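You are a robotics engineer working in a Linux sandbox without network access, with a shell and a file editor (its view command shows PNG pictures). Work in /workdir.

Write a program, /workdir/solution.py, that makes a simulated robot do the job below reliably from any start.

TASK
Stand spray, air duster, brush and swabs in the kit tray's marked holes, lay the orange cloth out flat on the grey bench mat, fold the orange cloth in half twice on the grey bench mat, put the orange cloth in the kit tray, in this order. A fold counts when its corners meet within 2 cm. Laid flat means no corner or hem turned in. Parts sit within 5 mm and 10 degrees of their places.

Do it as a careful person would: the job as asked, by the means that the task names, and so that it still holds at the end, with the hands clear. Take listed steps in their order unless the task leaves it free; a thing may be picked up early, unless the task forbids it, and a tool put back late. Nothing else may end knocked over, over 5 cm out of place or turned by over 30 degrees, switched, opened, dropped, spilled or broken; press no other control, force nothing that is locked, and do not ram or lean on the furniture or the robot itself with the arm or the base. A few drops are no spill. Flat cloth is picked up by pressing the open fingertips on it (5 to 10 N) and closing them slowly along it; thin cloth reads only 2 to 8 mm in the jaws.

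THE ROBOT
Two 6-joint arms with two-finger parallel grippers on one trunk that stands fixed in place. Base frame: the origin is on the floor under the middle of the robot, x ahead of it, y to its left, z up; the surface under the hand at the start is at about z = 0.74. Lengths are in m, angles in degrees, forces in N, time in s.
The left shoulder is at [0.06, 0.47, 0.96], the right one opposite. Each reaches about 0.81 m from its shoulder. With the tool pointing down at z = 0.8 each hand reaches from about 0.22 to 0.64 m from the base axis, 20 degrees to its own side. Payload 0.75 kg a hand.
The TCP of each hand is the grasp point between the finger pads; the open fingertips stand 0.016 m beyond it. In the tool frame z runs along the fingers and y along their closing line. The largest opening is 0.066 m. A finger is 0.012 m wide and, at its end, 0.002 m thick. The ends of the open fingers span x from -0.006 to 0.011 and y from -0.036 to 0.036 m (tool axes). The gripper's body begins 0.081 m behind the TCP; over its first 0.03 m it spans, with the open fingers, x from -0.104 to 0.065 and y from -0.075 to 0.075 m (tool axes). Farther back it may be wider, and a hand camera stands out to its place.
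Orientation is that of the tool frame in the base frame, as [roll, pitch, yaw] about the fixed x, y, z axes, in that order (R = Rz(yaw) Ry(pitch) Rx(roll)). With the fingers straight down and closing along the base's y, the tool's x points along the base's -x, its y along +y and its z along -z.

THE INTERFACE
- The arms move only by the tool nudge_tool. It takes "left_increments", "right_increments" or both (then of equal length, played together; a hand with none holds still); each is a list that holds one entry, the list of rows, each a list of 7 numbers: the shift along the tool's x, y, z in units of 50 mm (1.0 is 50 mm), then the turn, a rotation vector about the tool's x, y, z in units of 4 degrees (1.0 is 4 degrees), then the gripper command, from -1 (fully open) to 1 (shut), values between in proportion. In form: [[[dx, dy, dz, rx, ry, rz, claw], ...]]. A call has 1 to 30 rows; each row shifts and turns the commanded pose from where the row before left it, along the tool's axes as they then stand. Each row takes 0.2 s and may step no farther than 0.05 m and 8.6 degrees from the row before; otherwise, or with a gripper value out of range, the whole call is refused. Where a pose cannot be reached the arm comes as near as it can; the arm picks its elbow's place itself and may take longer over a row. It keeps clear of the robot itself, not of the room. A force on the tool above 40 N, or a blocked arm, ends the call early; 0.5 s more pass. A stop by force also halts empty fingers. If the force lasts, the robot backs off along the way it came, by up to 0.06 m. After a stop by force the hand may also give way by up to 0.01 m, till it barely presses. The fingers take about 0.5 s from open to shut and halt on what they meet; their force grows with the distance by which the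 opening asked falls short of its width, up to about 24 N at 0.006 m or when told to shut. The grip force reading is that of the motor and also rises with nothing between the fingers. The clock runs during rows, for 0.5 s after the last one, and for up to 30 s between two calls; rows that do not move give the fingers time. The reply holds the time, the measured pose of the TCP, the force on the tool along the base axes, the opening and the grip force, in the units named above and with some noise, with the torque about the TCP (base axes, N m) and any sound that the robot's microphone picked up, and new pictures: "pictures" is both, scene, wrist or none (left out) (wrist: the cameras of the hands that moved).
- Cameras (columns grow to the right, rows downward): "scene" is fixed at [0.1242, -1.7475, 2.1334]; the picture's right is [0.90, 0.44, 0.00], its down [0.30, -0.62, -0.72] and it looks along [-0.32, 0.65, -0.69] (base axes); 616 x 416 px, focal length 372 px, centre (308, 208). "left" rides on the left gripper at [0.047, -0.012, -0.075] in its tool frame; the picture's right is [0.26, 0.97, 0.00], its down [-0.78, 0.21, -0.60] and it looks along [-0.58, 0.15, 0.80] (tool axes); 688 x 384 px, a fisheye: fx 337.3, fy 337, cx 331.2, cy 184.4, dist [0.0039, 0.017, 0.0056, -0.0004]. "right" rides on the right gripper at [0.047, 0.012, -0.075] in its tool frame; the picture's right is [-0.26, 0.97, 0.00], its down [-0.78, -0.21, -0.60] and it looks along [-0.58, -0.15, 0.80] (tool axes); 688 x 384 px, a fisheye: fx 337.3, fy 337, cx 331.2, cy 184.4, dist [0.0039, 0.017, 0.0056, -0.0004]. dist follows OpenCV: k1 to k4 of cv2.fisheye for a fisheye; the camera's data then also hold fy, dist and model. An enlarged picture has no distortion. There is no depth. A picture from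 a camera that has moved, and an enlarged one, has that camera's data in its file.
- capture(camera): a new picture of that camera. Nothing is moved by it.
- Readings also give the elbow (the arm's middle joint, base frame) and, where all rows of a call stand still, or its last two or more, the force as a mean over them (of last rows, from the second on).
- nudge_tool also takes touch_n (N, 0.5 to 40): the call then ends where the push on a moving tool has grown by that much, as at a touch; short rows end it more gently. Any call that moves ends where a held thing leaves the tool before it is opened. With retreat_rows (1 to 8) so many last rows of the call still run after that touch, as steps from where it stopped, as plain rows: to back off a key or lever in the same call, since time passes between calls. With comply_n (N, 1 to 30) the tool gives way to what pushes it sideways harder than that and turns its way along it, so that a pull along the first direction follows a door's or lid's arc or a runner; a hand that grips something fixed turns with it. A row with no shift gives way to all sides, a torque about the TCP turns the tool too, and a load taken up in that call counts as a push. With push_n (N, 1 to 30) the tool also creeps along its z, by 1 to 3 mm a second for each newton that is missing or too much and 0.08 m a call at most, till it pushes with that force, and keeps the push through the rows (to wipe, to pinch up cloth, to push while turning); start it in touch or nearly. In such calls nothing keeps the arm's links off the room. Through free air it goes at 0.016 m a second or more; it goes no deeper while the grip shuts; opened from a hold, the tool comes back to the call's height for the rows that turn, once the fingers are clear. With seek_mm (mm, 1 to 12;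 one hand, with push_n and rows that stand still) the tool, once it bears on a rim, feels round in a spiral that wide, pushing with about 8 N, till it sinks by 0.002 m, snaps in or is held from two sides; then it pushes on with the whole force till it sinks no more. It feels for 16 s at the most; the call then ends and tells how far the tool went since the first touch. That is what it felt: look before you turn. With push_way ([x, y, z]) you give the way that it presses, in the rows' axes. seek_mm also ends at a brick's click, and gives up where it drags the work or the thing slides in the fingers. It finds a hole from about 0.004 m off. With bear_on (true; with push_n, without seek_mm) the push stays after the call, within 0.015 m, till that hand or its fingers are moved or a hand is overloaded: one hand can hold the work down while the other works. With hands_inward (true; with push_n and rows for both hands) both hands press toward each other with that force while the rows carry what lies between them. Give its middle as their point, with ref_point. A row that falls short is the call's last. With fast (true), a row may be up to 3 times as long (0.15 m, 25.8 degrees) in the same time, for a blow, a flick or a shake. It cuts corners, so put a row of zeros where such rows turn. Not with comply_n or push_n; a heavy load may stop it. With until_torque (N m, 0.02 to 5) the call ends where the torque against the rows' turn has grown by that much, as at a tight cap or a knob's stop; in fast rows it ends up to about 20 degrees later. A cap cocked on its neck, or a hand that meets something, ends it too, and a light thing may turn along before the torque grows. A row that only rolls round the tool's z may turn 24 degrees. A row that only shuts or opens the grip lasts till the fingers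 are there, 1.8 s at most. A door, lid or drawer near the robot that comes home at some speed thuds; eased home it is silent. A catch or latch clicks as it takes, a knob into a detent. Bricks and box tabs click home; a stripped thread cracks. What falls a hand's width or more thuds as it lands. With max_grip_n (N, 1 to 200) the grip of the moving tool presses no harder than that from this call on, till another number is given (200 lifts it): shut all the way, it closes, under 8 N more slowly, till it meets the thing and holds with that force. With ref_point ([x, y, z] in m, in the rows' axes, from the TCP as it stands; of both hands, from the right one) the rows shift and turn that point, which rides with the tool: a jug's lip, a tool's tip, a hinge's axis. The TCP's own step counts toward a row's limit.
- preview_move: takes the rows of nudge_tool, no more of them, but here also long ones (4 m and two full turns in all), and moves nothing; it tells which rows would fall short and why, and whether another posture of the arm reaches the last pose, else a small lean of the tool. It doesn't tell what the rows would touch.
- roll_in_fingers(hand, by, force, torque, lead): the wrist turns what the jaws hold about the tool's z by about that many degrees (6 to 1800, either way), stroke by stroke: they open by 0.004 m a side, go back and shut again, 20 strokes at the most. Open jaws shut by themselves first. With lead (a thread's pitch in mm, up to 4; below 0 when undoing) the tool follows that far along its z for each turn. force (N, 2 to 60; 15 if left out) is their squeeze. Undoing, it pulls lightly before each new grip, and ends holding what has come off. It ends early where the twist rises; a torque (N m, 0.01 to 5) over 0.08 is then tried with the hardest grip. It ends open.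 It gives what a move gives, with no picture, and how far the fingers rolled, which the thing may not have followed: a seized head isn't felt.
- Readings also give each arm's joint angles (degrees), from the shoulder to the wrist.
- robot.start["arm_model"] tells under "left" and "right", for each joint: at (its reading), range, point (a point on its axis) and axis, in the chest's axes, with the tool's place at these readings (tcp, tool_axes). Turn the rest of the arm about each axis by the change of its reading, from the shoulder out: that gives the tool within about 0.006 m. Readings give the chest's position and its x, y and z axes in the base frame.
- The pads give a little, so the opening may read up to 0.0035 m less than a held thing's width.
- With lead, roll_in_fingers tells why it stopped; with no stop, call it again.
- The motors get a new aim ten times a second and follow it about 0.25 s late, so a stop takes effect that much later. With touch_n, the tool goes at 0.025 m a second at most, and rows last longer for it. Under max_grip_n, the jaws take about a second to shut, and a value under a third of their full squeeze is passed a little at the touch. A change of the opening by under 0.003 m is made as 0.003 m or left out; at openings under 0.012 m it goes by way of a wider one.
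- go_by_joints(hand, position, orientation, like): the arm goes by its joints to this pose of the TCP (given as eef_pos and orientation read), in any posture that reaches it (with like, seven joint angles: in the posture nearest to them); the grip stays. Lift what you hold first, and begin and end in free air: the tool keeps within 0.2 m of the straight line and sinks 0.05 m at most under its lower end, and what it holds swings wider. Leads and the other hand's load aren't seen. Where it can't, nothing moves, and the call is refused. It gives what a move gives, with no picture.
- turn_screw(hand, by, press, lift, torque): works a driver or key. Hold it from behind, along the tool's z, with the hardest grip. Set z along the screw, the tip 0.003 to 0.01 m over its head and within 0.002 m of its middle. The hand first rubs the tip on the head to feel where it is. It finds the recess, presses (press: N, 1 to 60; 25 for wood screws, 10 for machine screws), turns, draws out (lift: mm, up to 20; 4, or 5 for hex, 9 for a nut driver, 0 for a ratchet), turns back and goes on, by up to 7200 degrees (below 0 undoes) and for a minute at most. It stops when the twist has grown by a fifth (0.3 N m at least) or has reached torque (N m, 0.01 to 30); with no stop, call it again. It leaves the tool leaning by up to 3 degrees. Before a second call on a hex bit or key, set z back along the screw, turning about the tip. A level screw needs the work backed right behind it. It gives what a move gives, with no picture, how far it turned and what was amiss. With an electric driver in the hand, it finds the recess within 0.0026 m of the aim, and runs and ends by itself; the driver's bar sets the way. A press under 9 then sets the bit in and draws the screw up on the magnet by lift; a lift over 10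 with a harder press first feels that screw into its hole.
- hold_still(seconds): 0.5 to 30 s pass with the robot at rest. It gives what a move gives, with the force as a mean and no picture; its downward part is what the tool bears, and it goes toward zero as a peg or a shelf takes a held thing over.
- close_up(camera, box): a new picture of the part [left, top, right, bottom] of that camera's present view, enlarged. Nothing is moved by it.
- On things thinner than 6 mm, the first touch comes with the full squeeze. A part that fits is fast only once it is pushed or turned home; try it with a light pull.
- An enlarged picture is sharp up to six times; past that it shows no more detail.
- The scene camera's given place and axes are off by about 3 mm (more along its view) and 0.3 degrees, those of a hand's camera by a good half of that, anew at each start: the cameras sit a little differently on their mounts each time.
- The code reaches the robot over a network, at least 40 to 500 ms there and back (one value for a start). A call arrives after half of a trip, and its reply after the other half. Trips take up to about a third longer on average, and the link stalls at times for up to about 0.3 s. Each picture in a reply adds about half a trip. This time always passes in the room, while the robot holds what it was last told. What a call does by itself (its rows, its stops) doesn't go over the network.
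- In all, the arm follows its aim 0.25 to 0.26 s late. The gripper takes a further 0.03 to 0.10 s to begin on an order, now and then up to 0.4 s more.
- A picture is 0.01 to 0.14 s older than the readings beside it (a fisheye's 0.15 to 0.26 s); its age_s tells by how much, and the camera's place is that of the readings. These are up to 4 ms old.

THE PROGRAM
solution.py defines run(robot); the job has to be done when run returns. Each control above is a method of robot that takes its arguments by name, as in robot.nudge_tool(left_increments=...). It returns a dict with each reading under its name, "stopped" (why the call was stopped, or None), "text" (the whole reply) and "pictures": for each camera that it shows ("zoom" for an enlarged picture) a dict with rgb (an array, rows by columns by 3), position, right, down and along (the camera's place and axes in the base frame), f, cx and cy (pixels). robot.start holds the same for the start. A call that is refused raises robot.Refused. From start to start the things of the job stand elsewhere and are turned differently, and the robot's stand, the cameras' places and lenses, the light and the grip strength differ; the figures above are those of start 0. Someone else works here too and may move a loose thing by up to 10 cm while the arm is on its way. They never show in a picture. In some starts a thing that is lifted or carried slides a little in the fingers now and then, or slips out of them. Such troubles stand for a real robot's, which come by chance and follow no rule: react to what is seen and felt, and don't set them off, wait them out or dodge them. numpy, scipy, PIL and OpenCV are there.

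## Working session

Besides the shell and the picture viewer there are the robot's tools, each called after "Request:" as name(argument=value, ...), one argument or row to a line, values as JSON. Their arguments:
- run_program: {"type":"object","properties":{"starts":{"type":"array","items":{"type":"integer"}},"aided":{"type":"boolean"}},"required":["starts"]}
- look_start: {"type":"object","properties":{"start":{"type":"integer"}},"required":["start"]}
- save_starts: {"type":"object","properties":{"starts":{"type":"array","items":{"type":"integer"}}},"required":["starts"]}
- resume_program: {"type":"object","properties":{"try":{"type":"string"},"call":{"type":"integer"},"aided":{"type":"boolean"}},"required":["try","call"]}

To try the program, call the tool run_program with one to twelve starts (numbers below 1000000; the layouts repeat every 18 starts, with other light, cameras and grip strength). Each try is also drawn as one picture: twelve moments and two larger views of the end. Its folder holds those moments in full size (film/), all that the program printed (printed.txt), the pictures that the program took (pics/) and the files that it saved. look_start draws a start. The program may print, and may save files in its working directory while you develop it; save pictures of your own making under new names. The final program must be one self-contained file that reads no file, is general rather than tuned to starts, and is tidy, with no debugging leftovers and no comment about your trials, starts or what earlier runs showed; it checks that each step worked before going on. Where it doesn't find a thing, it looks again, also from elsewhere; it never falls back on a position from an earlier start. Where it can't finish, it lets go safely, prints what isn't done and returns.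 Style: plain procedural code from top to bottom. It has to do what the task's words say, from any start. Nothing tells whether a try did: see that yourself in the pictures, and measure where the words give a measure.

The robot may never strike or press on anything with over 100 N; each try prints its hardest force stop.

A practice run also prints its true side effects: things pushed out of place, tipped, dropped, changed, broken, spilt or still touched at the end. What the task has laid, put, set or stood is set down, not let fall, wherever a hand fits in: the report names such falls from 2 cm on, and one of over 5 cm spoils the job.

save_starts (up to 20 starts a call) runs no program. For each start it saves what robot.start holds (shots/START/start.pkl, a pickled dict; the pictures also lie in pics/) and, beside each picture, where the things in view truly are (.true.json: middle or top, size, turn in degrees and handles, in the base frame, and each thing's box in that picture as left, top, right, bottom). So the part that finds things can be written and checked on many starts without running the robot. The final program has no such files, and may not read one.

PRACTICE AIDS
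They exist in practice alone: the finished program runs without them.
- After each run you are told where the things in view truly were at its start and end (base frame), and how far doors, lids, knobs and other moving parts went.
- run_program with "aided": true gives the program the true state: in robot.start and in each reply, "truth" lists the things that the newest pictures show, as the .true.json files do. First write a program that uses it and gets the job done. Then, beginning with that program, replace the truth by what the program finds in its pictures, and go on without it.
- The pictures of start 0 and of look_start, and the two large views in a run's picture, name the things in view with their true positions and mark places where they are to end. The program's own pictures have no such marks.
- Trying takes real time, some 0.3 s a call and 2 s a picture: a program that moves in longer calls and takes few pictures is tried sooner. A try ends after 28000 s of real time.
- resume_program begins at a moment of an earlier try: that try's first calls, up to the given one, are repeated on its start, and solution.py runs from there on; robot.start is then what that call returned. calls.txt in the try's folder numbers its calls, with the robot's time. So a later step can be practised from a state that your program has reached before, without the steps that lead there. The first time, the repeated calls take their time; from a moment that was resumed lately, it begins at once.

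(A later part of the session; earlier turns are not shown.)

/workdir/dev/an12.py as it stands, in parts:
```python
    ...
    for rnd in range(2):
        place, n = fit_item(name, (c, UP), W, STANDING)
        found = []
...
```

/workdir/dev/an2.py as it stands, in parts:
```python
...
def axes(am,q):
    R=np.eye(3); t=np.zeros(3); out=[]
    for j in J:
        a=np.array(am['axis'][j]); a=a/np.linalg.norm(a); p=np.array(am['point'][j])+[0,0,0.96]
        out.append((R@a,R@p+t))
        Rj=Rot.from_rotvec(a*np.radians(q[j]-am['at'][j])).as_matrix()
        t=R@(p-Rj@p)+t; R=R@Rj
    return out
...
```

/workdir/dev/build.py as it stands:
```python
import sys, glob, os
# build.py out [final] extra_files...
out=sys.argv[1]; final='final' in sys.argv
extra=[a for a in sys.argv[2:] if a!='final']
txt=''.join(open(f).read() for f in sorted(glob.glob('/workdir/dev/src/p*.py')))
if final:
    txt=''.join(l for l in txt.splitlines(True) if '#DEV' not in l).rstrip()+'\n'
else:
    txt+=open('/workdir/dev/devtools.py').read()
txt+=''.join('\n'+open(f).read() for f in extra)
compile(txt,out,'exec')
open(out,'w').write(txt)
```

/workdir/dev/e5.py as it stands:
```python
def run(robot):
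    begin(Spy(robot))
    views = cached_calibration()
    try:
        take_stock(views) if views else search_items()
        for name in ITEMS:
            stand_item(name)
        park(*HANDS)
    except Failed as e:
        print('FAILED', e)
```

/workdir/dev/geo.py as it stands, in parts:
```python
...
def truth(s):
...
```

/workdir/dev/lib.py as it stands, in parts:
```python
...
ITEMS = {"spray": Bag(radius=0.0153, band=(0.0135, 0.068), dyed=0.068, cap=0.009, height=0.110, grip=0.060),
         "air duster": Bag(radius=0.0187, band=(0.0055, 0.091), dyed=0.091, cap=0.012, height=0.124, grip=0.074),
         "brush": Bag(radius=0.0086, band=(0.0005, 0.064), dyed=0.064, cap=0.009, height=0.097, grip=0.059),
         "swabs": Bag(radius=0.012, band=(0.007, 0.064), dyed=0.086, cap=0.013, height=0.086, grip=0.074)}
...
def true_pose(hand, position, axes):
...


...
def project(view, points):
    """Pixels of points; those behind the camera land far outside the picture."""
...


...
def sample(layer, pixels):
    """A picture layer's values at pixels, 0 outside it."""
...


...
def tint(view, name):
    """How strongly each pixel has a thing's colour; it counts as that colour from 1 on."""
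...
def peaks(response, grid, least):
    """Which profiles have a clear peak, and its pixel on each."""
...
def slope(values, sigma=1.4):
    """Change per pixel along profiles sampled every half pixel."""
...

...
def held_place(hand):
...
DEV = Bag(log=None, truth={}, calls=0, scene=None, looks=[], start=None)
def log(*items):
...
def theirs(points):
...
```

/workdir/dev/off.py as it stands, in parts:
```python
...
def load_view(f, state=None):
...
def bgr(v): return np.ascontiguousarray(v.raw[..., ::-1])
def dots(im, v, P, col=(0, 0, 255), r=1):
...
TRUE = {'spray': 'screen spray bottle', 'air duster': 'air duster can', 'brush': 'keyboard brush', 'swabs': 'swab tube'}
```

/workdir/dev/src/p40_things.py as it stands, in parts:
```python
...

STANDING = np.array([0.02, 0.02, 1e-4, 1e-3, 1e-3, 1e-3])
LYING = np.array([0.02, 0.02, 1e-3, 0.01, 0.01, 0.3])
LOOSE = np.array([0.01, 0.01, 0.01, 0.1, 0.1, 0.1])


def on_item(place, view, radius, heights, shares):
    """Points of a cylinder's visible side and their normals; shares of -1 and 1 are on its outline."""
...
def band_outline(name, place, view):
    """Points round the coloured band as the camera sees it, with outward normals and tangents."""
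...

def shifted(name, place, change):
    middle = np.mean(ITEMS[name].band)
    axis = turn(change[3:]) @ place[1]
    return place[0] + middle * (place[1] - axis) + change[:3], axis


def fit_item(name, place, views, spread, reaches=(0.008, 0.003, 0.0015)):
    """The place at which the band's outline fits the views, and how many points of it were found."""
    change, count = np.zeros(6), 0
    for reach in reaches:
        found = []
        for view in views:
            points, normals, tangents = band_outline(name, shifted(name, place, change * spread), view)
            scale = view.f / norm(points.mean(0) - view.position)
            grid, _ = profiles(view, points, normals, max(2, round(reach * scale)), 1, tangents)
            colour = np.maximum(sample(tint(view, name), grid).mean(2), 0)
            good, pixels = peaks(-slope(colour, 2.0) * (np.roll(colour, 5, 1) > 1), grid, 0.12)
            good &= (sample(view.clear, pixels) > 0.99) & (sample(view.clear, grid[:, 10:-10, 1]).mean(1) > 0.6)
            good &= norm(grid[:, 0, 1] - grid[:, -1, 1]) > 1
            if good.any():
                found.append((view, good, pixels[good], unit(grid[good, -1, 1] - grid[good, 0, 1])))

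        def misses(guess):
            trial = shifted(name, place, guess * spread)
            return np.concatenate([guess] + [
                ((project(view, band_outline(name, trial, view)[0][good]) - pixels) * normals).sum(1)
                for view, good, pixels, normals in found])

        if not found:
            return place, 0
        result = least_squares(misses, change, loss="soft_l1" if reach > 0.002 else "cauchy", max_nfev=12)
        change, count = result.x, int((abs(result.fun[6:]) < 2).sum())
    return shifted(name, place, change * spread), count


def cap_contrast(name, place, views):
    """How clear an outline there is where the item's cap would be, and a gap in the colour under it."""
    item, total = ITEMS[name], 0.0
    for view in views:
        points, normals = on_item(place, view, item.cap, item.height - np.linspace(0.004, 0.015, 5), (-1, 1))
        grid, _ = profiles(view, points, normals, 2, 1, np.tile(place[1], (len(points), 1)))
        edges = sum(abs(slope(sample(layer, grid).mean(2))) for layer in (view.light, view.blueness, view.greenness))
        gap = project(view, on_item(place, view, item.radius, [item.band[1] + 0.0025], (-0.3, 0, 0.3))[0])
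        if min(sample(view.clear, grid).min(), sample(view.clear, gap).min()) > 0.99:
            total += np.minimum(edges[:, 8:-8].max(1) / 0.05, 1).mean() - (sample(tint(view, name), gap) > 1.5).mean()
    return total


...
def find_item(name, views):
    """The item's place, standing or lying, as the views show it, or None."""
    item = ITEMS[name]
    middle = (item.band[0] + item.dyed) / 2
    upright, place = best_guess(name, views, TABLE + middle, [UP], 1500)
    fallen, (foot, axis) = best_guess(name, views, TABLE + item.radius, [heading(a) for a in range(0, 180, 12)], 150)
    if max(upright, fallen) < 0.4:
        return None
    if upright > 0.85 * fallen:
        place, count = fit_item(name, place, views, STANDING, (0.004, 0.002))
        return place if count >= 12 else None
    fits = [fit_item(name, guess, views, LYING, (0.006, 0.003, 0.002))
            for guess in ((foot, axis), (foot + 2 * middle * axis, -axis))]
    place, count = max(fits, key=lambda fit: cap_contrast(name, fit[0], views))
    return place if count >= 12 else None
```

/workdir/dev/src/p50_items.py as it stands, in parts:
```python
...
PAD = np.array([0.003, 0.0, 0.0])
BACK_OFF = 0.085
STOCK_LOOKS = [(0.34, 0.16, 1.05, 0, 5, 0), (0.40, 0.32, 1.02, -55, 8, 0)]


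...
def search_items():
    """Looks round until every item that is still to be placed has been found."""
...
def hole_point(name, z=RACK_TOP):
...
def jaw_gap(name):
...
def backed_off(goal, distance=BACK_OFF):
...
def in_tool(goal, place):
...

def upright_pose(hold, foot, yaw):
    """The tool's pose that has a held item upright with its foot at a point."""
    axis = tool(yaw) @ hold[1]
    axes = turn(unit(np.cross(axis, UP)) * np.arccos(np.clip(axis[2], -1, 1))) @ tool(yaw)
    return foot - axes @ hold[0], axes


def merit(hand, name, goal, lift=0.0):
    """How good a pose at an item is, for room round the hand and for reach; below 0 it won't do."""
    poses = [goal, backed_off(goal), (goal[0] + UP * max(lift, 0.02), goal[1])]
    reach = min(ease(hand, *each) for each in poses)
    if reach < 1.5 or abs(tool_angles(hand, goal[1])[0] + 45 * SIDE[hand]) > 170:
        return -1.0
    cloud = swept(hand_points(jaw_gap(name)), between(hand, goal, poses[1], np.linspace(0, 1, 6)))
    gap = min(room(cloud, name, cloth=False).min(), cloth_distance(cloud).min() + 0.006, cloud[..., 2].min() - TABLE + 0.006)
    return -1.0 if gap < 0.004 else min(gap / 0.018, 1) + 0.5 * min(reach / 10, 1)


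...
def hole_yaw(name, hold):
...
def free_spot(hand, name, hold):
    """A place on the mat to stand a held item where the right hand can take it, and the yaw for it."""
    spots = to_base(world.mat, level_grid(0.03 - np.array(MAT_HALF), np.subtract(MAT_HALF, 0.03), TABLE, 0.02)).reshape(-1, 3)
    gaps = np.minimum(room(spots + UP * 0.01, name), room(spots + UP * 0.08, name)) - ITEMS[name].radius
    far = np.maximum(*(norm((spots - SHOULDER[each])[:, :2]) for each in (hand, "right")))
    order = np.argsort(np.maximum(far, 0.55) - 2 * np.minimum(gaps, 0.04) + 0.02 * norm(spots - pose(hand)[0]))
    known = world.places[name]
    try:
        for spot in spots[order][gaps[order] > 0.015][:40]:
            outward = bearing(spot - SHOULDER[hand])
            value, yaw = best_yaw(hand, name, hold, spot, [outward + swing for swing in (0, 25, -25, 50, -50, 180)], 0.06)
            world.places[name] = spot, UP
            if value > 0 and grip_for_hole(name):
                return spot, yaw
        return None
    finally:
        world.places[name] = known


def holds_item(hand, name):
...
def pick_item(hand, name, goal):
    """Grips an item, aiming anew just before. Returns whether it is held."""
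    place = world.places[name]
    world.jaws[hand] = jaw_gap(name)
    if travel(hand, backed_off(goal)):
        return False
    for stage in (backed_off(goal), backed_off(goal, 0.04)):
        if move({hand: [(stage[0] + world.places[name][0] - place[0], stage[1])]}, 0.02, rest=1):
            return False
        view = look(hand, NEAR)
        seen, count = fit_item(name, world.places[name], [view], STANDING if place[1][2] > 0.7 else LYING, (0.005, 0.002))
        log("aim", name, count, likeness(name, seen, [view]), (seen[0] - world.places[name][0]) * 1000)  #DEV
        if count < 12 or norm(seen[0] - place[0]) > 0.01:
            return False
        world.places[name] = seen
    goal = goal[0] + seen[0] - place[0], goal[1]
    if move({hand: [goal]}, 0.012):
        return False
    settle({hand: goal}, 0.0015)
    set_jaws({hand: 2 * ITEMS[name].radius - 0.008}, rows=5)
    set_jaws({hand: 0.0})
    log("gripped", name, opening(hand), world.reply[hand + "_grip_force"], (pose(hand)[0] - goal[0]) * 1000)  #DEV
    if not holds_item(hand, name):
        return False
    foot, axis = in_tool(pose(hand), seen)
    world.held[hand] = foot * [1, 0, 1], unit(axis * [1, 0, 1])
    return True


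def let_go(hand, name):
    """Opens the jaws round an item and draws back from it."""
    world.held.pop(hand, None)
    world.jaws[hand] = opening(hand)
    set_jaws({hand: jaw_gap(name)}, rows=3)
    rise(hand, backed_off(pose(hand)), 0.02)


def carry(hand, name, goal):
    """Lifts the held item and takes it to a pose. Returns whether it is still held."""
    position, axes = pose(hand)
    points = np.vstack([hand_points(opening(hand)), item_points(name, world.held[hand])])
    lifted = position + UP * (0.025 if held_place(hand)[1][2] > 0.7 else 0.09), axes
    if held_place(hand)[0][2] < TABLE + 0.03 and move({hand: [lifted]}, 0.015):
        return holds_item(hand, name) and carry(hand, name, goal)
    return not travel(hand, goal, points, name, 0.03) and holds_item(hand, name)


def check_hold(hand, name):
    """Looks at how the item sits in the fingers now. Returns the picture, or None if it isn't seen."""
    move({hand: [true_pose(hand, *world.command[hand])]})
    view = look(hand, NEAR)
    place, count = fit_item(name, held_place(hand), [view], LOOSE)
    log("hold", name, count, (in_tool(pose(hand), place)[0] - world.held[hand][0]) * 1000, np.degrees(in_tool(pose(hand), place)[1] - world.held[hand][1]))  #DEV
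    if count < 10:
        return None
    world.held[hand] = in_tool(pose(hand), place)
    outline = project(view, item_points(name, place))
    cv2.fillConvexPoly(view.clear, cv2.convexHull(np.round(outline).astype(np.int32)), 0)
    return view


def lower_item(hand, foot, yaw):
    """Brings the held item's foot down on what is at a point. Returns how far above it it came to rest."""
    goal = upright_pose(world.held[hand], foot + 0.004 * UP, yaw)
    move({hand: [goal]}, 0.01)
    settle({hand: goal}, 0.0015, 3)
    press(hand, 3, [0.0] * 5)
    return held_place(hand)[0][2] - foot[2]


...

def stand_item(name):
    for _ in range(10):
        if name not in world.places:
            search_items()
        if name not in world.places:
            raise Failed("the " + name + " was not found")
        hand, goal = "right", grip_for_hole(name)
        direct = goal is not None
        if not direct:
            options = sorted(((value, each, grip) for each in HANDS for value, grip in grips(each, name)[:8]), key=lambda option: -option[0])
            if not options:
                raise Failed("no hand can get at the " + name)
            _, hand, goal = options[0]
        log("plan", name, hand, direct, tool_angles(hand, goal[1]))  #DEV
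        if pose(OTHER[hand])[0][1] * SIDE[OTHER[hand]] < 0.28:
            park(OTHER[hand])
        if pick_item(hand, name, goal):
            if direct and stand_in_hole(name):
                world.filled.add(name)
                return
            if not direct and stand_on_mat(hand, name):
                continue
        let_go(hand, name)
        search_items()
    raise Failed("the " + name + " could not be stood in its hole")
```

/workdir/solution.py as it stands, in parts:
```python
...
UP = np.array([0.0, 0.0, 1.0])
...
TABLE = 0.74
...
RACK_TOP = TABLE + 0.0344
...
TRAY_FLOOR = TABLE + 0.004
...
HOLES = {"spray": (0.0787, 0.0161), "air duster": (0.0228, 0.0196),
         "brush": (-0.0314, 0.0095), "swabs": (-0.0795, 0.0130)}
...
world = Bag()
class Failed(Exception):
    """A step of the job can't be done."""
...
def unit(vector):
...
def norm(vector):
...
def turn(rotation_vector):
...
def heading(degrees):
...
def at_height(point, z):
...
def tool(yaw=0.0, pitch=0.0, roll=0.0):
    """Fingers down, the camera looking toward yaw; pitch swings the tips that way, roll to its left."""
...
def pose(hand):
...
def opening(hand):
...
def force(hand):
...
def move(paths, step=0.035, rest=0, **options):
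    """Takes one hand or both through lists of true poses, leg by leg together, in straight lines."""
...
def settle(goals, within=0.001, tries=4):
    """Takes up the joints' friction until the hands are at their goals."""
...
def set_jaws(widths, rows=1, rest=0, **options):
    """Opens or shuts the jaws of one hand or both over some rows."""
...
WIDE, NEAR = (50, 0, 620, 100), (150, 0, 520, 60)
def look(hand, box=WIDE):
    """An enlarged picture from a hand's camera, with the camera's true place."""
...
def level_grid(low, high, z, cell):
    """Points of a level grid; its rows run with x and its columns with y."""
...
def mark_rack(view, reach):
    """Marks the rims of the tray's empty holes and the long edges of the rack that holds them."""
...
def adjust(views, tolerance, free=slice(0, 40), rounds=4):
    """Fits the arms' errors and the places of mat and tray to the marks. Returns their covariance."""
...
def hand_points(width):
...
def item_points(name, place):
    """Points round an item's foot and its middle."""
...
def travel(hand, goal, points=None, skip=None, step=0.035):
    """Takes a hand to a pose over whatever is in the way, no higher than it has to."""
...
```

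View /workdir/pics/m.png

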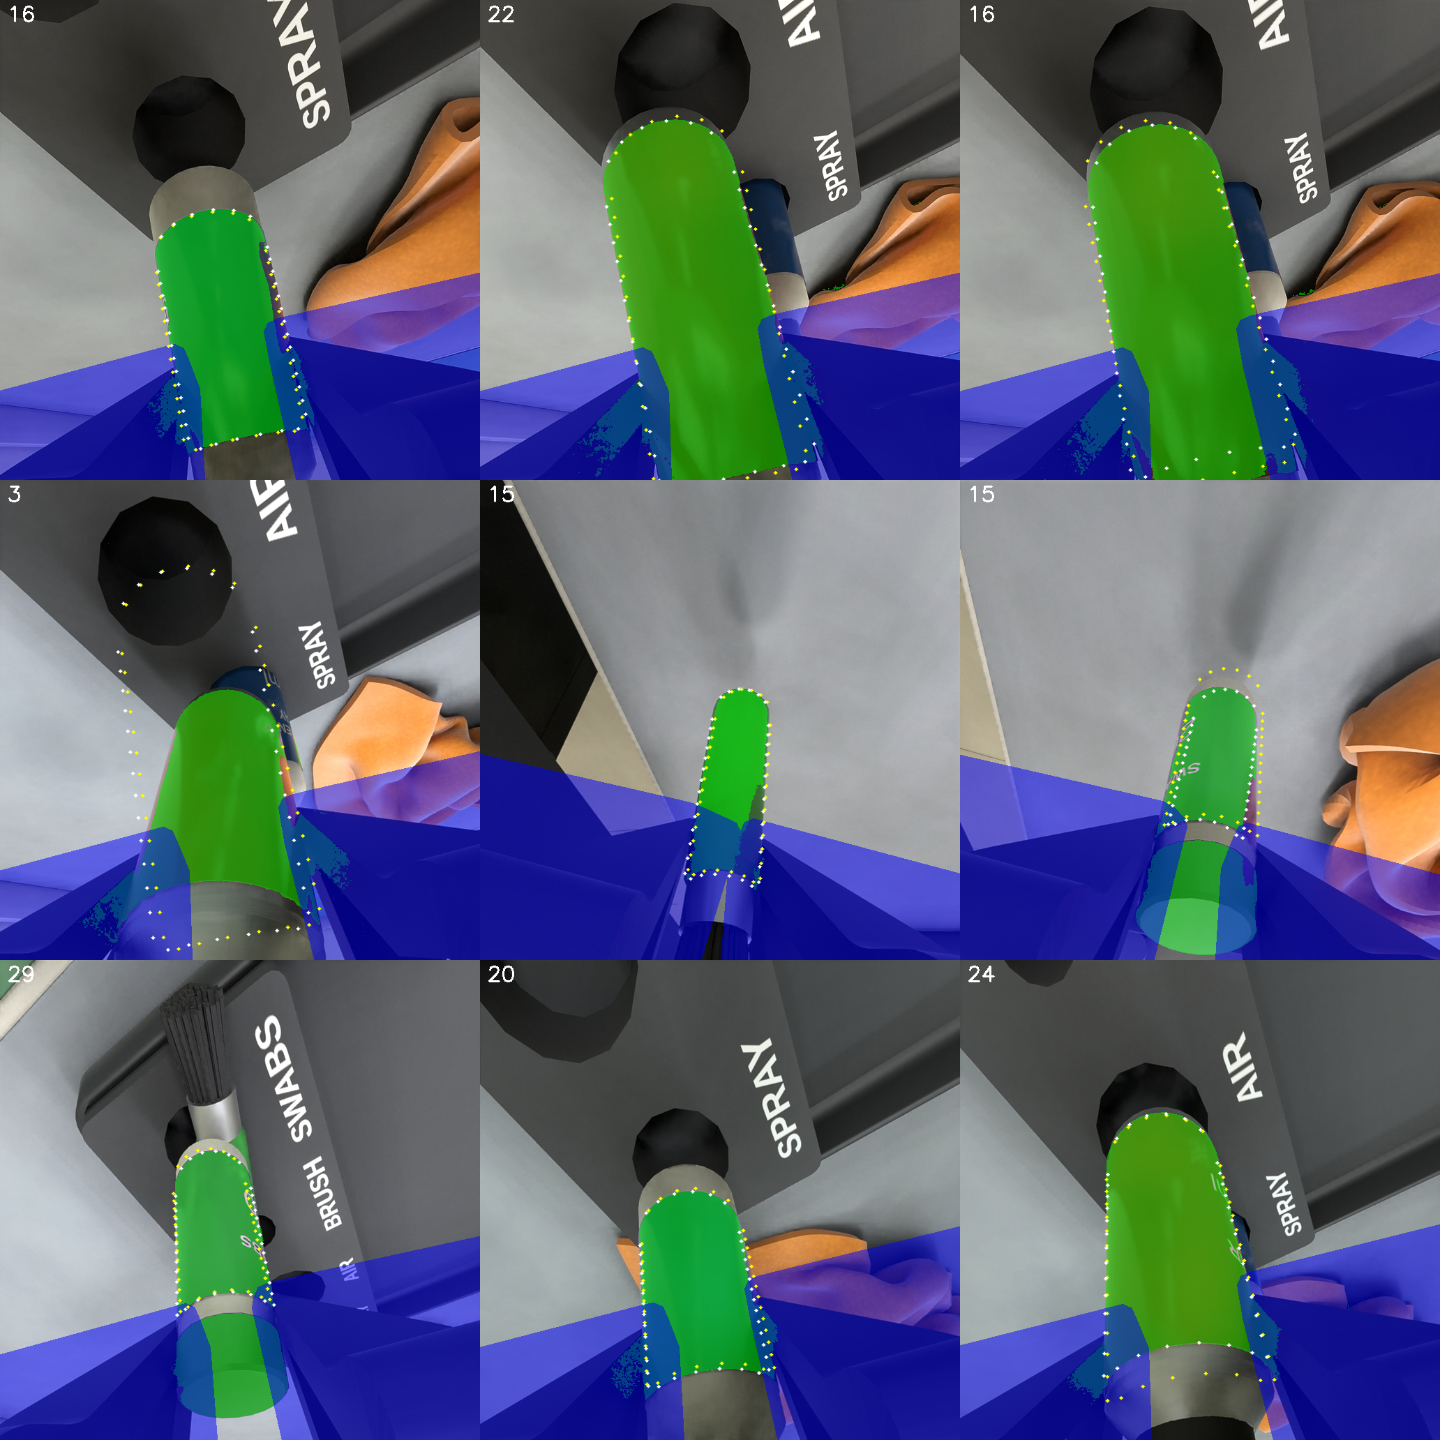

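```bash
cd /workdir
python3 - <<'E'
p='/workdir/dev/src/p40_things.py'
s=open(p).read()
s=s.replace("""STANDING = np.array([0.02, 0.02, 1e-4, 1e-3, 1e-3, 1e-3])
LYING = np.array([0.02, 0.02, 1e-3, 0.01, 0.01, 0.3])
LOOSE = np.array([0.01, 0.01, 0.01, 0.1, 0.1, 0.1])
""","""# How far a place may shift and turn in a fit; each column is one way to do so.
STANDING = np.diag([0.02, 0.02, 1e-4, 1e-3, 1e-3, 1e-3])
LYING = np.diag([0.02, 0.02, 1e-3, 0.01, 0.01, 0.3])
""")
s=s.replace("""            colour = np.maximum(sample(tint(view, name), grid).mean(2), 0)
            good, pixels = peaks(-slope(colour, 2.0) * (np.roll(colour, 5, 1) > 1), grid, 0.12)
""","""            colour = np.maximum(sample(tint(view, name), grid).mean(2), 0)
            if reach > 0.002:
                good, pixels = peaks(-slope(colour, 2.0) * (np.roll(colour, 5, 1) > 1), grid, 0.12)
            else:
                good, pixels = peaks(edge_strength(view, grid) * (colour[:, :12].max(1) > 0.7)[:, None], grid, 0.04)
""")
s=s.replace("shifted(name, place, change * spread)","shifted(name, place, spread @ change)").replace("shifted(name, place, guess * spread)","shifted(name, place, spread @ guess)")
s=s.replace("""        edges = sum(abs(slope(sample(layer, grid).mean(2))) for layer in (view.light, view.blueness, view.greenness))
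""","""        edges = edge_strength(view, grid)
""")
s=s.replace("""def shifted(name""","""def edge_strength(view, grid):
    return sum(abs(slope(sample(layer, grid).mean(2))) for layer in (view.light, view.blueness, view.greenness))


def shifted(name""")
s=s.replace("reaches=(0.008, 0.003, 0.0015)","reaches=(0.005, 0.0025, 0.0015)").replace("STANDING, (0.004, 0.002))","STANDING)").replace("LYING, (0.006, 0.003, 0.002))","LYING)")
s+='''def find_in_fingers(name, view, place):
    """The place of an item that may have slid or pivoted between the pads since it had this one, or None."""
    item, (position, axes), (foot, axis) = ITEMS[name], true_pose(view.hand, *view.tool), place
    hinge = axes[:, 1]
    pad = foot + axis * ((position - foot) @ axis)
    slides, swings = (values.ravel() for values in np.meshgrid(np.arange(-0.04, 0.03, 0.0015), np.arange(-0.7, 0.7, 0.025)))
    ways = np.cos(swings)[:, None] * axis + np.sin(swings)[:, None] * np.cross(hinge, axis)
    feet = pad + ways * ((foot - pad) @ axis + slides)[:, None]
    whole = Bag(**{**vars(view), "clear": np.ones_like(view.clear)})

    def coloured(radius, heights, shares):
        pixels = project(view, on_item((feet, ways), view, radius, heights, shares)[0])
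        return (sample(tint(view, name), pixels) > 1).mean(1)

    scores = (coloured(item.radius, np.linspace(item.band[0] + 0.002, item.band[1] - 0.002, 10), (-0.6, 0, 0.6))
              + 0.5 * coloured(item.radius, np.add(item.band, (0.001, -0.001)), (-0.4, 0, 0.4))
              - 0.5 * coloured(item.radius, np.add(item.band, (-0.0015, 0.0015)), (-0.4, 0, 0.4))
              - 0.5 * coloured(item.radius + 0.002, np.linspace(item.band[0], 0.04, 4), (-1, 1))
              - 0.1 * abs(swings) - 2 * abs(slides))
    foot, axis = feet[scores.argmax()], ways[scores.argmax()]
    lever, across = foot + axis * np.mean(item.band) - pad, np.cross(hinge, axis)
    spread = np.column_stack([np.r_[0.005 * axis, 0, 0, 0], np.r_[0.0012 * across, 0, 0, 0], np.r_[0.001 * hinge, 0, 0, 0],
                              0.1 * np.r_[np.cross(hinge, lever), hinge], 0.012 * np.r_[np.cross(across, lever), across],
                              np.zeros(6)])
    place, count = fit_item(name, (foot, axis), [whole], spread, (0.003, 0.0015))
    log("fingers", scores.max(), slides[scores.argmax()], swings[scores.argmax()], count)  #DEV
    return place if scores.max() > 0.7 and count >= 12 else None


'''
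open(p,'w').write(s)
E
cat > dev/an15.py <<'E'
from off import *
import glob, pickle, sys
lib.log=lambda *a: print(*[np.round(x,3) if not isinstance(x,str) else x for x in a])
ims=[]
for run,calls in (('010_start1',((24,'spray'),(55,'air duster'),(71,'air duster'))),('010_start3',((53,'air duster'),(81,'brush'),(156,'swabs'),(194,'swabs'))),('010_start4',((24,'spray'),(78,'air duster')))):
    for c,name in calls:
        v=load_view(glob.glob('/workdir/runs/%s/looks/%04d_*.pkl'%(run,c))[0])
        pl=held_place(v.hand)
        im=bgr(v)
        p2=find_in_fingers(name,v,pl)
        t=DEV.truth[TRUE[name]]
        if p2 is not None:
            dots(im,v,band_outline(name,p2,v)[0],(255,255,255),2)
            dots(im,v,on_item(p2,v,ITEMS[name].radius,[0],np.linspace(-1,1,9))[0],(0,255,255),2)
            print(name,'mid err',(theirs(p2[0]+p2[1]*ITEMS[name].height/2)-t['centre'])*1000,'prior',(theirs(pl[0]+pl[1]*ITEMS[name].height/2)-t['centre'])*1000, p2[1], t.get('up'))
        ims.append(cv2.resize(im,(480,480)))
print(t)
cv2.imwrite('/workdir/pics/m.png',np.vstack([np.hstack(ims[i:i+3]) for i in (0,3,6)]))
E
python3 dev/an15.py
```

```text
fingers 1.466 0.001 0.0 33
spray mid err [ 0.1828 -1.1451  0.6197] prior [ 1.0866 -1.2125  0.7443] [-0.0053  0.004   1.    ] None
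fingers 1.298 -0.001 0.0 30
air duster mid err [-8.1496 -3.2754 -0.0059] prior [-6.9635 -1.9568 -0.3543] [-0.0564 -0.0256  0.9981] None
fingers 1.234 0.001 -0.025 29
air duster mid err [-8.0723 -3.0789  1.4412] prior [-7.8707 -3.0357 -2.1425] [0.0369 0.0134 0.9992] None
fingers 1.008 0.005 -0.525 24
air duster mid err [ 1.292  1.366 -1.031] prior [ 1.1584  2.4995 -7.2566] [-0.0806 -0.5168  0.8523] None
fingers 1.216 0.001 0.0 33
brush mid err [3.1477 5.268  2.8591] prior [3.0864 3.3419 1.1446] [0.0088 0.006  0.9999] None
fingers 1.239 0.002 -0.075 18
swabs mid err [ 2.6478  2.1812 -0.19  ] prior [ 2.3684  5.2313 -1.4437] [-0.0056  0.0537  0.9985] None
fingers 1.33 0.001 -0.025 31
swabs mid err [-0.2339 -2.4778  6.555 ] prior [2.0208 1.5062 0.0061] [-0.0046 -0.0581  0.9983] None
fingers 1.416 0.001 0.0 37
spray mid err [ 0.1633 -2.4836  2.5692] prior [ 0.4488 -1.0552  0.1437] [-0.0093 -0.0135  0.9999] None
fingers 1.487 -0.005 -0.025 34
air duster mid err [-1.3101 -3.6535  2.4049] prior [-1.2614 -3.0777  6.9868] [-0.005  -0.0428  0.9991] None
{'name': 'air duster can', 'centre': [0.469, -0.269, 0.85], 'size': [0.038, 0.038, 0.124], 'yaw': -116.0, 'tilt': 2, 'foot_top_z': [0.787, 0.913]}
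```

View /workdir/pics/m.png

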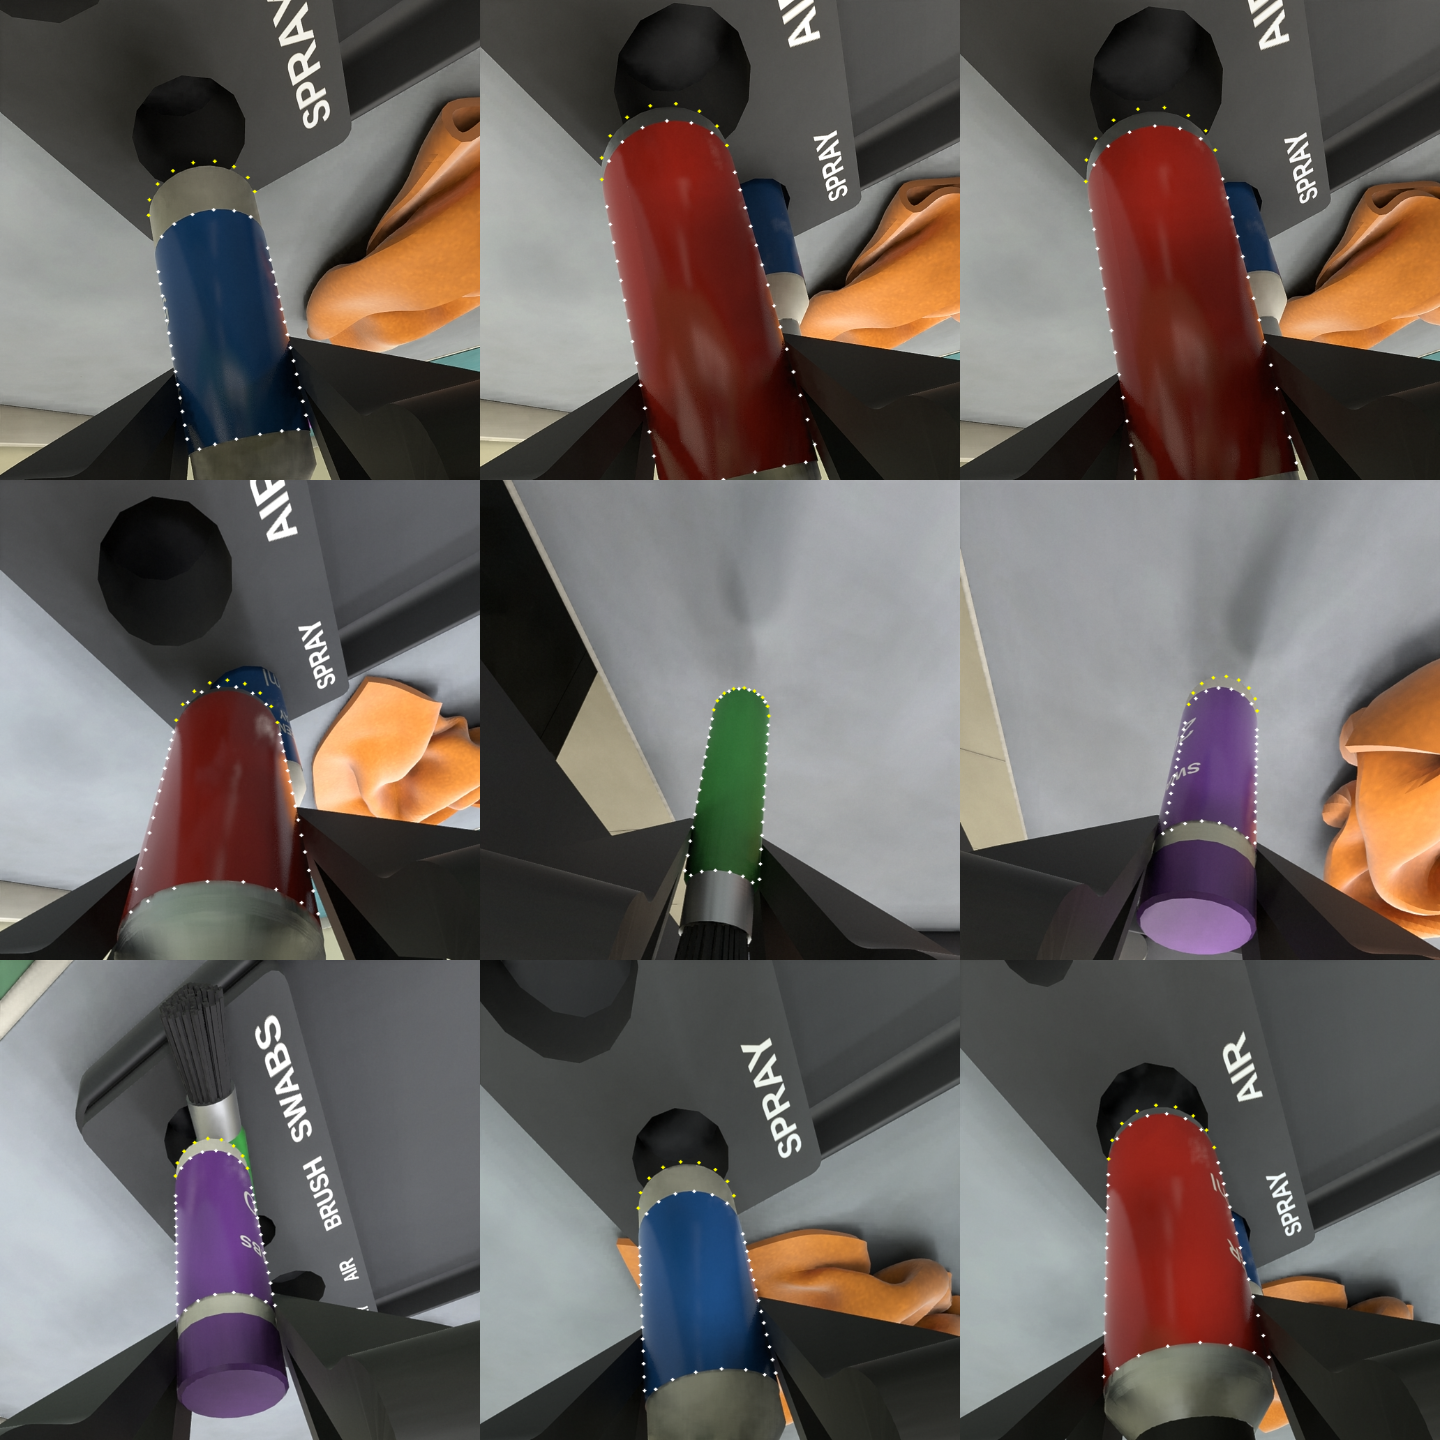

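```bash
cd /workdir; python3 - <<'E'
p='/workdir/dev/src/p40_things.py'
s=open(p).read()
s=s.replace("""    for reach in reaches:
        found = []""","""    for index, reach in enumerate(reaches):
        found = []""")
s=s.replace("""            if reach > 0.002:
                good, pixels = peaks(-slope(colour, 2.0) * (np.roll(colour, 5, 1) > 1), grid, 0.12)
            else:
                good, pixels = peaks(edge_strength(view, grid) * (colour[:, :12].max(1) > 0.7)[:, None], grid, 0.04)
""","""            if index == 0:
                good, pixels = peaks(-slope(colour, 2.0) * (np.roll(colour, 5, 1) > 1), grid, 0.12)
            else:
                outermost = (colour[:, :12].max(1) > 0.7)[:, None] & (np.roll(colour, -6, 1) + np.roll(colour, -10, 1) < 1.6)
                good, pixels = peaks(edge_strength(view, grid) * gaussian_filter1d(outermost * 1.0, 1.5), grid, 0.04)
""")
s=s.replace("spread, (0.003, 0.0015))","spread, (0.003, 0.003, 0.0015))")
open(p,'w').write(s)

p='/workdir/dev/src/p50_items.py'
s=open(p).read()
a=s.index("def upright_pose"); b=s.index("def merit")
s=s[:a]+'''def upright_pose(hold, foot, yaw, lean=0.0):
    """The tool's pose that has a held item upright, or leaning back toward the hand, with its foot at a point."""
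    axis = tool(yaw) @ hold[1]
    axes = turn(unit(np.cross(axis, UP)) * np.arccos(np.clip(axis[2], -1, 1))) @ tool(yaw)
    axes = turn(np.cross(heading(yaw), UP) * np.radians(lean)) @ axes
    return foot - axes @ hold[0], axes


'''+s[b:]
s=s.replace("""        seen, count = fit_item(name, world.places[name], [view], STANDING if place[1][2] > 0.7 else LYING, (0.005, 0.002))""","""        seen, count = fit_item(name, world.places[name], [view], STANDING if place[1][2] > 0.7 else LYING)""")
s=s.replace("""    settle({hand: goal}, 0.0015)
    set_jaws({hand: 2""","""    move({hand: [(goal[0] + (goal[0] - pose(hand)[0]) * [1, 1, 0], goal[1])]})
    set_jaws({hand: 2""")
a=s.index("def let_go"); b=s.index("def stand_item")
s=s[:a]+'''def let_go(hand, name):
    """Opens the jaws round an item and draws back from it."""
    world.held.pop(hand, None)
    world.jaws[hand] = opening(hand)
    set_jaws({hand: jaw_gap(name)}, rows=3)
    move({hand: [backed_off(pose(hand), 0.03), backed_off(pose(hand))]}, 0.015)


def check_hold(hand, name):
    """Looks at how the item sits in the fingers now. Returns the picture, or None if the item is gone."""
    for _ in range(2):
        view = look(hand, NEAR)
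        place = find_in_fingers(name, view, held_place(hand)) if holds_item(hand, name) else None
        if place is not None:
            log("hold", name, (in_tool(pose(hand), place)[0] - world.held[hand][0]) * 1000, np.degrees(in_tool(pose(hand), place)[1] - world.held[hand][1]))  #DEV
            world.held[hand] = in_tool(pose(hand), place)
            break
        move({hand: [(pose(hand)[0] + 0.015 * UP, pose(hand)[1])]}, rest=1)
    if not holds_item(hand, name):
        return None
    outline = project(view, item_points(name, held_place(hand)))
    cv2.fillConvexPoly(view.clear, cv2.convexHull(np.round(outline).astype(np.int32)), 0)
    return view


def carry(hand, name, foot, yaw):
    """Takes the held item's foot to a point. Returns a picture from there, or None if the item is lost."""
    for _ in range(4):
        if held_place(hand)[0][2] < TABLE + 0.025:
            position, axes = pose(hand)
            move({hand: [(position + UP * (0.045 if held_place(hand)[1][2] > 0.7 else 0.09), axes)]}, 0.015, rest=1)
            if check_hold(hand, name) is None:
                return None
        points = np.vstack([hand_points(opening(hand)), item_points(name, world.held[hand])])
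        stopped = travel(hand, upright_pose(world.held[hand], foot, yaw), points, name, 0.03)
        view = check_hold(hand, name)
        if view is None or not stopped and norm(held_place(hand)[0] - foot) < 0.015:
            break
    return view


def guide(hand, yaw, feet, lean=0.0, bias=0.0):
    """Lowers the held item's foot through points, making up for how it trails. Returns that allowance."""
    for foot in feet:
        move({hand: [upright_pose(world.held[hand], foot + bias, yaw, lean)]}, 0.008)
        bias = bias + 0.8 * np.clip(foot - held_place(hand)[0], -0.005, 0.005) * [1, 1, 0]
    return bias


def lower_item(hand, foot, yaw, bias):
    """Lowers the held item's foot to a point until it bears on something. Returns how high it came to rest."""
    for depth in (0.002, 0.006, 0.010, 0.014):
        before = held_place(hand)[0][2]
        move({hand: [upright_pose(world.held[hand], foot + bias - depth * UP, yaw)]}, 0.005)
        if depth > 0.002 and before - held_place(hand)[0][2] < 0.0015 and before < foot[2] + 0.004:
            break
    return held_place(hand)[0][2] - foot[2]


def stand_on_mat(hand, name):
    """Sets the held item down where the right hand can take it."""
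    spot, yaw = free_spot(hand, name, world.held[hand])
    log("spot", spot, yaw)  #DEV
    if carry(hand, name, spot + 0.03 * UP, yaw) is None:
        return False
    left = lower_item(hand, spot, yaw, guide(hand, yaw, [spot + 0.012 * UP]))
    log("stood", left)  #DEV
    world.places[name] = at_height(held_place(hand)[0], TABLE), UP
    return True


def refit_tray(view, name):
    """Corrects the tray's frame from a picture of an item's hole. Returns whether that hole is seen."""
    shifts = level_grid((-0.02, -0.02), (0.0201, 0.0201), 0, 0.001).reshape(-1, 3)
    ring = np.array([heading(angle) for angle in range(0, 360, 12)])
    inner, outer = (project(view, hole_point(name) + shifts[:, None] + (HOLES[name][1] + gap) * ring)
                    for gap in (-0.0012, 0.0012))
    seen = np.minimum(sample(view.clear, inner), sample(view.clear, outer)) > 0.99
    dark = sample(view.grey, outer) < 0.75 * np.percentile(view.grey, 97)
    scores = (seen * dark * np.clip((sample(view.light, outer) - sample(view.light, inner)) / 0.25, -1, 1)).mean(1)
    log("hole", scores.max(), shifts[scores.argmax()] * 1000)  #DEV
    if scores.max() < 0.3:
        return False
    world.tray = world.tray + shifts[scores.argmax()]
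    view.marks = []
    mark_rack(view, 6)
    if view.marks:
        adjust([view], 2, slice(37, 39), 2)
    for other in world.filled:
        world.places[other] = hole_point(other, TRAY_FLOOR), UP
    return True


def tilt_in(name, yaw, aside):
    """Dips the leaning item's low edge into its hole, draws it against the wall and rights it there."""
    hand, hole, back = "right", hole_point(name), -heading(yaw)
    edge = ITEMS[name].radius * np.sin(np.radians(LEAN))
    start = hole - 0.003 * back + aside * np.cross(UP, back)
    bias = guide(hand, yaw, [start + (edge + height) * UP for height in (0.016, 0.009, 0.003)], LEAN)
    log("over hole", (held_place(hand)[0] - start) * 1000, bias * 1000)  #DEV
    for offset, depth, lean in ((-0.003, 0.008, LEAN), (0.005, 0.010, LEAN), (0.003, 0.014, 0)):
        move({hand: [upright_pose(world.held[hand], hole + bias + offset * back - depth * UP, yaw, lean)]}, 0.002)
        log("tilt", (held_place(hand)[0] - hole) * 1000, force(hand))  #DEV
    for _ in range(2):
        if held_place(hand)[0][2] > RACK_TOP - 0.007:
            move({hand: [upright_pose(world.held[hand], hole + bias + 0.003 * heading(angle) - 0.016 * UP, yaw)
                         for angle in range(0, 361, 45)]}, 0.002)
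            log("stir", (held_place(hand)[0] - hole) * 1000, force(hand))  #DEV
    if held_place(hand)[0][2] > RACK_TOP - 0.007:
        return False
    left = lower_item(hand, at_height(held_place(hand)[0], TRAY_FLOOR), yaw, bias)
    log("home", left, (held_place(hand)[0] - hole) * 1000, force(hand))  #DEV
    return left < 0.008


def stand_in_hole(name):
    """Puts the item that the right hand holds into its hole. Returns whether it went in."""
    hand = "right"
    for aside in (0, 0, 0.002, -0.002):
        value, yaw = hole_yaw(name, world.held[hand])
        view = carry(hand, name, hole_point(name) + 0.035 * UP, yaw) if value > 0 else None
        if view is None or hole_yaw(name, world.held[hand])[0] < 0:
            return False
        if not refit_tray(view, name):
            continue
        if tilt_in(name, yaw, aside):
            world.places[name] = hole_point(name, TRAY_FLOOR), UP
            return True
        move({hand: [upright_pose(world.held[hand], at_height(held_place(hand)[0], RACK_TOP + 0.03), yaw)]}, 0.008)
    return False


'''+s[b:]
s=s.replace("""        if pick_item(hand, name, goal):
            if direct and stand_in_hole(name):
                world.filled.add(name)
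                return
            if not direct and stand_on_mat(hand, name):
                continue
        let_go(hand, name)
        search_items()
""","""        held = pick_item(hand, name, goal)
        if held and direct and stand_in_hole(name):
            let_go(hand, name)
            world.filled.add(name)
            return
        stood = held and holds_item(hand, name) and stand_on_mat(hand, name)
        let_go(hand, name)
        if not stood:
            search_items()
""")
s=s.replace("""                return spot, yaw
        return None
""","""                return spot, yaw
        raise Failed("there is no free place on the mat for the " + name)
""")
s=s.replace("BACK_OFF = 0.085\n","BACK_OFF = 0.085\nLEAN = 10.0\n")
open(p,'w').write(s)
E
python3 dev/an15.py | grep fingers; python3 dev/build.py solution.py dev/e5.py
```

```text
fingers 1.466 0.001 0.0 25
fingers 1.298 -0.001 0.0 25
fingers 1.234 0.001 -0.025 26
fingers 1.008 0.005 -0.525 30
fingers 1.216 0.001 0.0 34
fingers 1.239 0.002 -0.075 29
fingers 1.33 0.001 -0.025 34
fingers 1.416 0.001 0.0 31
fingers 1.487 -0.005 -0.025 34
```

Request:
run_program(
  starts=[1,2,3,4],
  aided=true,
)

```text
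start 1: the program ran to its end; ended at 226 s after 158 calls; force stops 0; side effects: none; picture: runs/012_start1/film.png
truly, at the start (base frame, m): screen spray bottle middle [0.314, 0.157, 0.795], turned 107.0 degrees; air duster can middle [0.245, 0.18, 0.802], turned -127.0 degrees; keyboard brush middle [0.448, 0.263, 0.788], turned -86.0 degrees; swab tube middle [0.531, 0.11, 0.783], turned 111.0 degrees; orange cloth middle [0.376, -0.032, 0.763], its own corners [[0.288, 0.024, 0.752], [0.365, -0.059, 0.742], [0.334, -0.094, 0.794], [0.448, 0.08, 0.743]], 27% lying open; grey bench mat top [0.484, -0.048, 0.74], turned -90.0 degrees; kit tray top [0.315, -0.29, 0.744], turned -90.0 degrees; kit tray middle [0.355, -0.29, 0.757], turned -90.0 degrees
truly, at the end (base frame, m): screen spray bottle middle [0.473, -0.21, 0.799], turned 85.0 degrees; air duster can middle [0.474, -0.265, 0.806], turned -169.0 degrees; keyboard brush middle [0.475, -0.319, 0.792], turned -166.0 degrees; swab tube middle [0.471, -0.407, 0.78], turned -34.0 degrees; orange cloth middle [0.376, -0.032, 0.763], its own corners [[0.288, 0.024, 0.752], [0.365, -0.059, 0.742], [0.334, -0.094, 0.794], [0.448, 0.08, 0.743]], 27% lying open; grey bench mat top [0.484, -0.048, 0.74], turned -90.0 degrees; kit tray top [0.317, -0.289, 0.744], turned -90.0 degrees; kit tray middle [0.357, -0.289, 0.757], turned -90.0 degrees; key cap middle [0.315, -0.527, 0.757], turned -90.0 degrees; key cap middle [0.355, -0.527, 0.757], turned -90.0 degrees; key cap middle [0.275, -0.527, 0.757], turned 0.0 degrees; key cap middle [0.395, -0.527, 0.757], turned -90.0 degrees; key cap middle [0.435, -0.527, 0.757], turned -90.0 degrees; key cap middle [0.315, -0.565, 0.757], turned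 -90.0 degrees; key cap middle [0.355, -0.565, 0.757], turned 0.0 degrees; key cap middle [0.275, -0.565, 0.757], turned -90.0 degrees

start 2: the program ran to its end; ended at 112 s after 110 calls; force stops 0; side effects: kit brush on the floor; picture: runs/012_start2/film.png
truly, at the start (base frame, m): screen spray bottle middle [0.261, 0.141, 0.795], turned -70.0 degrees; air duster can middle [0.38, 0.087, 0.802], turned -111.0 degrees; keyboard brush middle [0.254, 0.094, 0.788], turned -100.0 degrees; swab tube middle [0.447, 0.199, 0.783], turned 81.0 degrees; orange cloth middle [0.44, -0.045, 0.759], its own corners [[0.348, -0.002, 0.768], [0.431, -0.07, 0.743], [0.466, -0.198, 0.763], [0.496, 0.08, 0.743]], 35% lying open; grey bench mat top [0.484, -0.098, 0.74], turned -90.0 degrees; kit tray top [0.315, -0.34, 0.744], turned -90.0 degrees; kit tray middle [0.355, -0.34, 0.757], turned -90.0 degrees
truly, at the end (base frame, m): screen spray bottle middle [0.248, 0.049, 0.756], turned 29.0 degrees; air duster can middle [0.38, 0.087, 0.802], turned -111.0 degrees; keyboard brush middle [0.114, -0.281, 0.009], turned 122.0 degrees; swab tube middle [0.447, 0.199, 0.783], turned 81.0 degrees; orange cloth middle [0.44, -0.045, 0.759], its own corners [[0.348, -0.002, 0.768], [0.431, -0.07, 0.743], [0.466, -0.198, 0.763], [0.496, 0.08, 0.743]], 35% lying open; grey bench mat top [0.484, -0.098, 0.74], turned -90.0 degrees; kit tray top [0.315, -0.34, 0.744], turned -90.0 degrees; kit tray middle [0.355, -0.34, 0.757], turned -90.0 degrees
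FAILED no hand can get at the spray

start 3: the program ran to its end; ended at 355 s after 232 calls; force stops 0; side effects: none; picture: runs/012_start3/film.png
truly, at the start (base frame, m): screen spray bottle middle [0.25, 0.086, 0.795], turned -34.0 degrees; air duster can middle [0.247, 0.177, 0.802], turned -113.0 degrees; keyboard brush middle [0.245, 0.243, 0.788], turned -92.0 degrees; swab tube middle [0.631, 0.269, 0.783], turned -39.0 degrees; orange cloth middle [0.429, 0.0, 0.76], its own corners [[0.332, 0.03, 0.766], [0.433, -0.022, 0.743], [0.466, -0.143, 0.743], [0.5, 0.121, 0.743]], 32% lying open; grey bench mat top [0.534, -0.048, 0.74], turned -90.0 degrees; kit tray top [0.365, -0.29, 0.744], turned -90.0 degrees; kit tray middle [0.405, -0.29, 0.757], turned -90.0 degrees; key cap middle [0.365, -0.527, 0.757], turned -90.0 degrees; key cap middle [0.405, -0.527, 0.757], turned -90.0 degrees; key cap middle [0.325, -0.527, 0.757], turned 0.0 degrees; key cap middle [0.445, -0.527, 0.757], turned -90.0 degrees
truly, at the end (base frame, m): screen spray bottle middle [0.526, -0.208, 0.799], turned -74.0 degrees; air duster can middle [0.321, -0.294, 0.763], turned 0.0 degrees; keyboard brush middle [0.419, -0.33, 0.753], turned 176.0 degrees; swab tube middle [0.516, -0.444, 0.753], turned 96.0 degrees; orange cloth middle [0.429, 0.0, 0.76], its own corners [[0.332, 0.03, 0.766], [0.433, -0.022, 0.743], [0.466, -0.143, 0.743], [0.5, 0.121, 0.743]], 32% lying open; grey bench mat top [0.534, -0.048, 0.74], turned -90.0 degrees; kit tray top [0.369, -0.288, 0.744], turned -90.0 degrees; kit tray middle [0.409, -0.287, 0.757], turned -90.0 degrees; key cap middle [0.325, -0.527, 0.757], turned 0.0 degrees; key cap middle [0.365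, -0.527, 0.757], turned -90.0 degrees; key cap middle [0.405, -0.527, 0.757], turned -90.0 degrees; key cap middle [0.445, -0.527, 0.757], turned -90.0 degrees; key cap middle [0.325, -0.565, 0.757], turned -90.0 degrees; key cap middle [0.365, -0.565, 0.757], turned -90.0 degrees; key cap middle [0.405, -0.565, 0.757], turned 0.0 degrees; key cap middle [0.485, -0.527, 0.757], turned -90.0 degrees

start 4: the program ran to its end; ended at 416 s after 277 calls; force stops 0; side effects: kit swabs is still touched; picture: runs/012_start4/film.png
truly, at the start (base frame, m): screen spray bottle middle [0.259, 0.098, 0.795], turned 136.0 degrees; air duster can middle [0.602, 0.207, 0.802], turned -110.0 degrees; keyboard brush middle [0.29, 0.163, 0.788], turned -58.0 degrees; swab tube middle [0.378, 0.142, 0.783], turned -144.0 degrees; orange cloth middle [0.449, -0.031, 0.759], its own corners [[0.348, 0.009, 0.767], [0.433, -0.053, 0.743], [0.527, -0.183, 0.748], [0.535, 0.1, 0.745]], 38% lying open; grey bench mat top [0.484, -0.048, 0.74], turned -90.0 degrees; kit tray top [0.315, -0.29, 0.744], turned -90.0 degrees; kit tray middle [0.355, -0.29, 0.757], turned -90.0 degrees
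truly, at the end (base frame, m): screen spray bottle middle [0.483, -0.203, 0.799], turned 155.0 degrees; air duster can middle [0.483, -0.258, 0.806], turned -101.0 degrees; keyboard brush middle [0.441, -0.353, 0.783], turned 165.0 degrees; swab tube middle [0.289, 0.089, 0.826], turned -144.0 degrees; orange cloth middle [0.449, -0.028, 0.756], its own corners [[0.377, 0.068, 0.767], [0.433, -0.053, 0.743], [0.529, -0.181, 0.743], [0.526, 0.111, 0.743]], 40% lying open; grey bench mat top [0.484, -0.048, 0.74], turned -90.0 degrees; kit tray top [0.326, -0.283, 0.744], turned -90.0 degrees; kit tray middle [0.366, -0.283, 0.757], turned -90.0 degrees
FAILED there is no free place on the mat for the swabs
```

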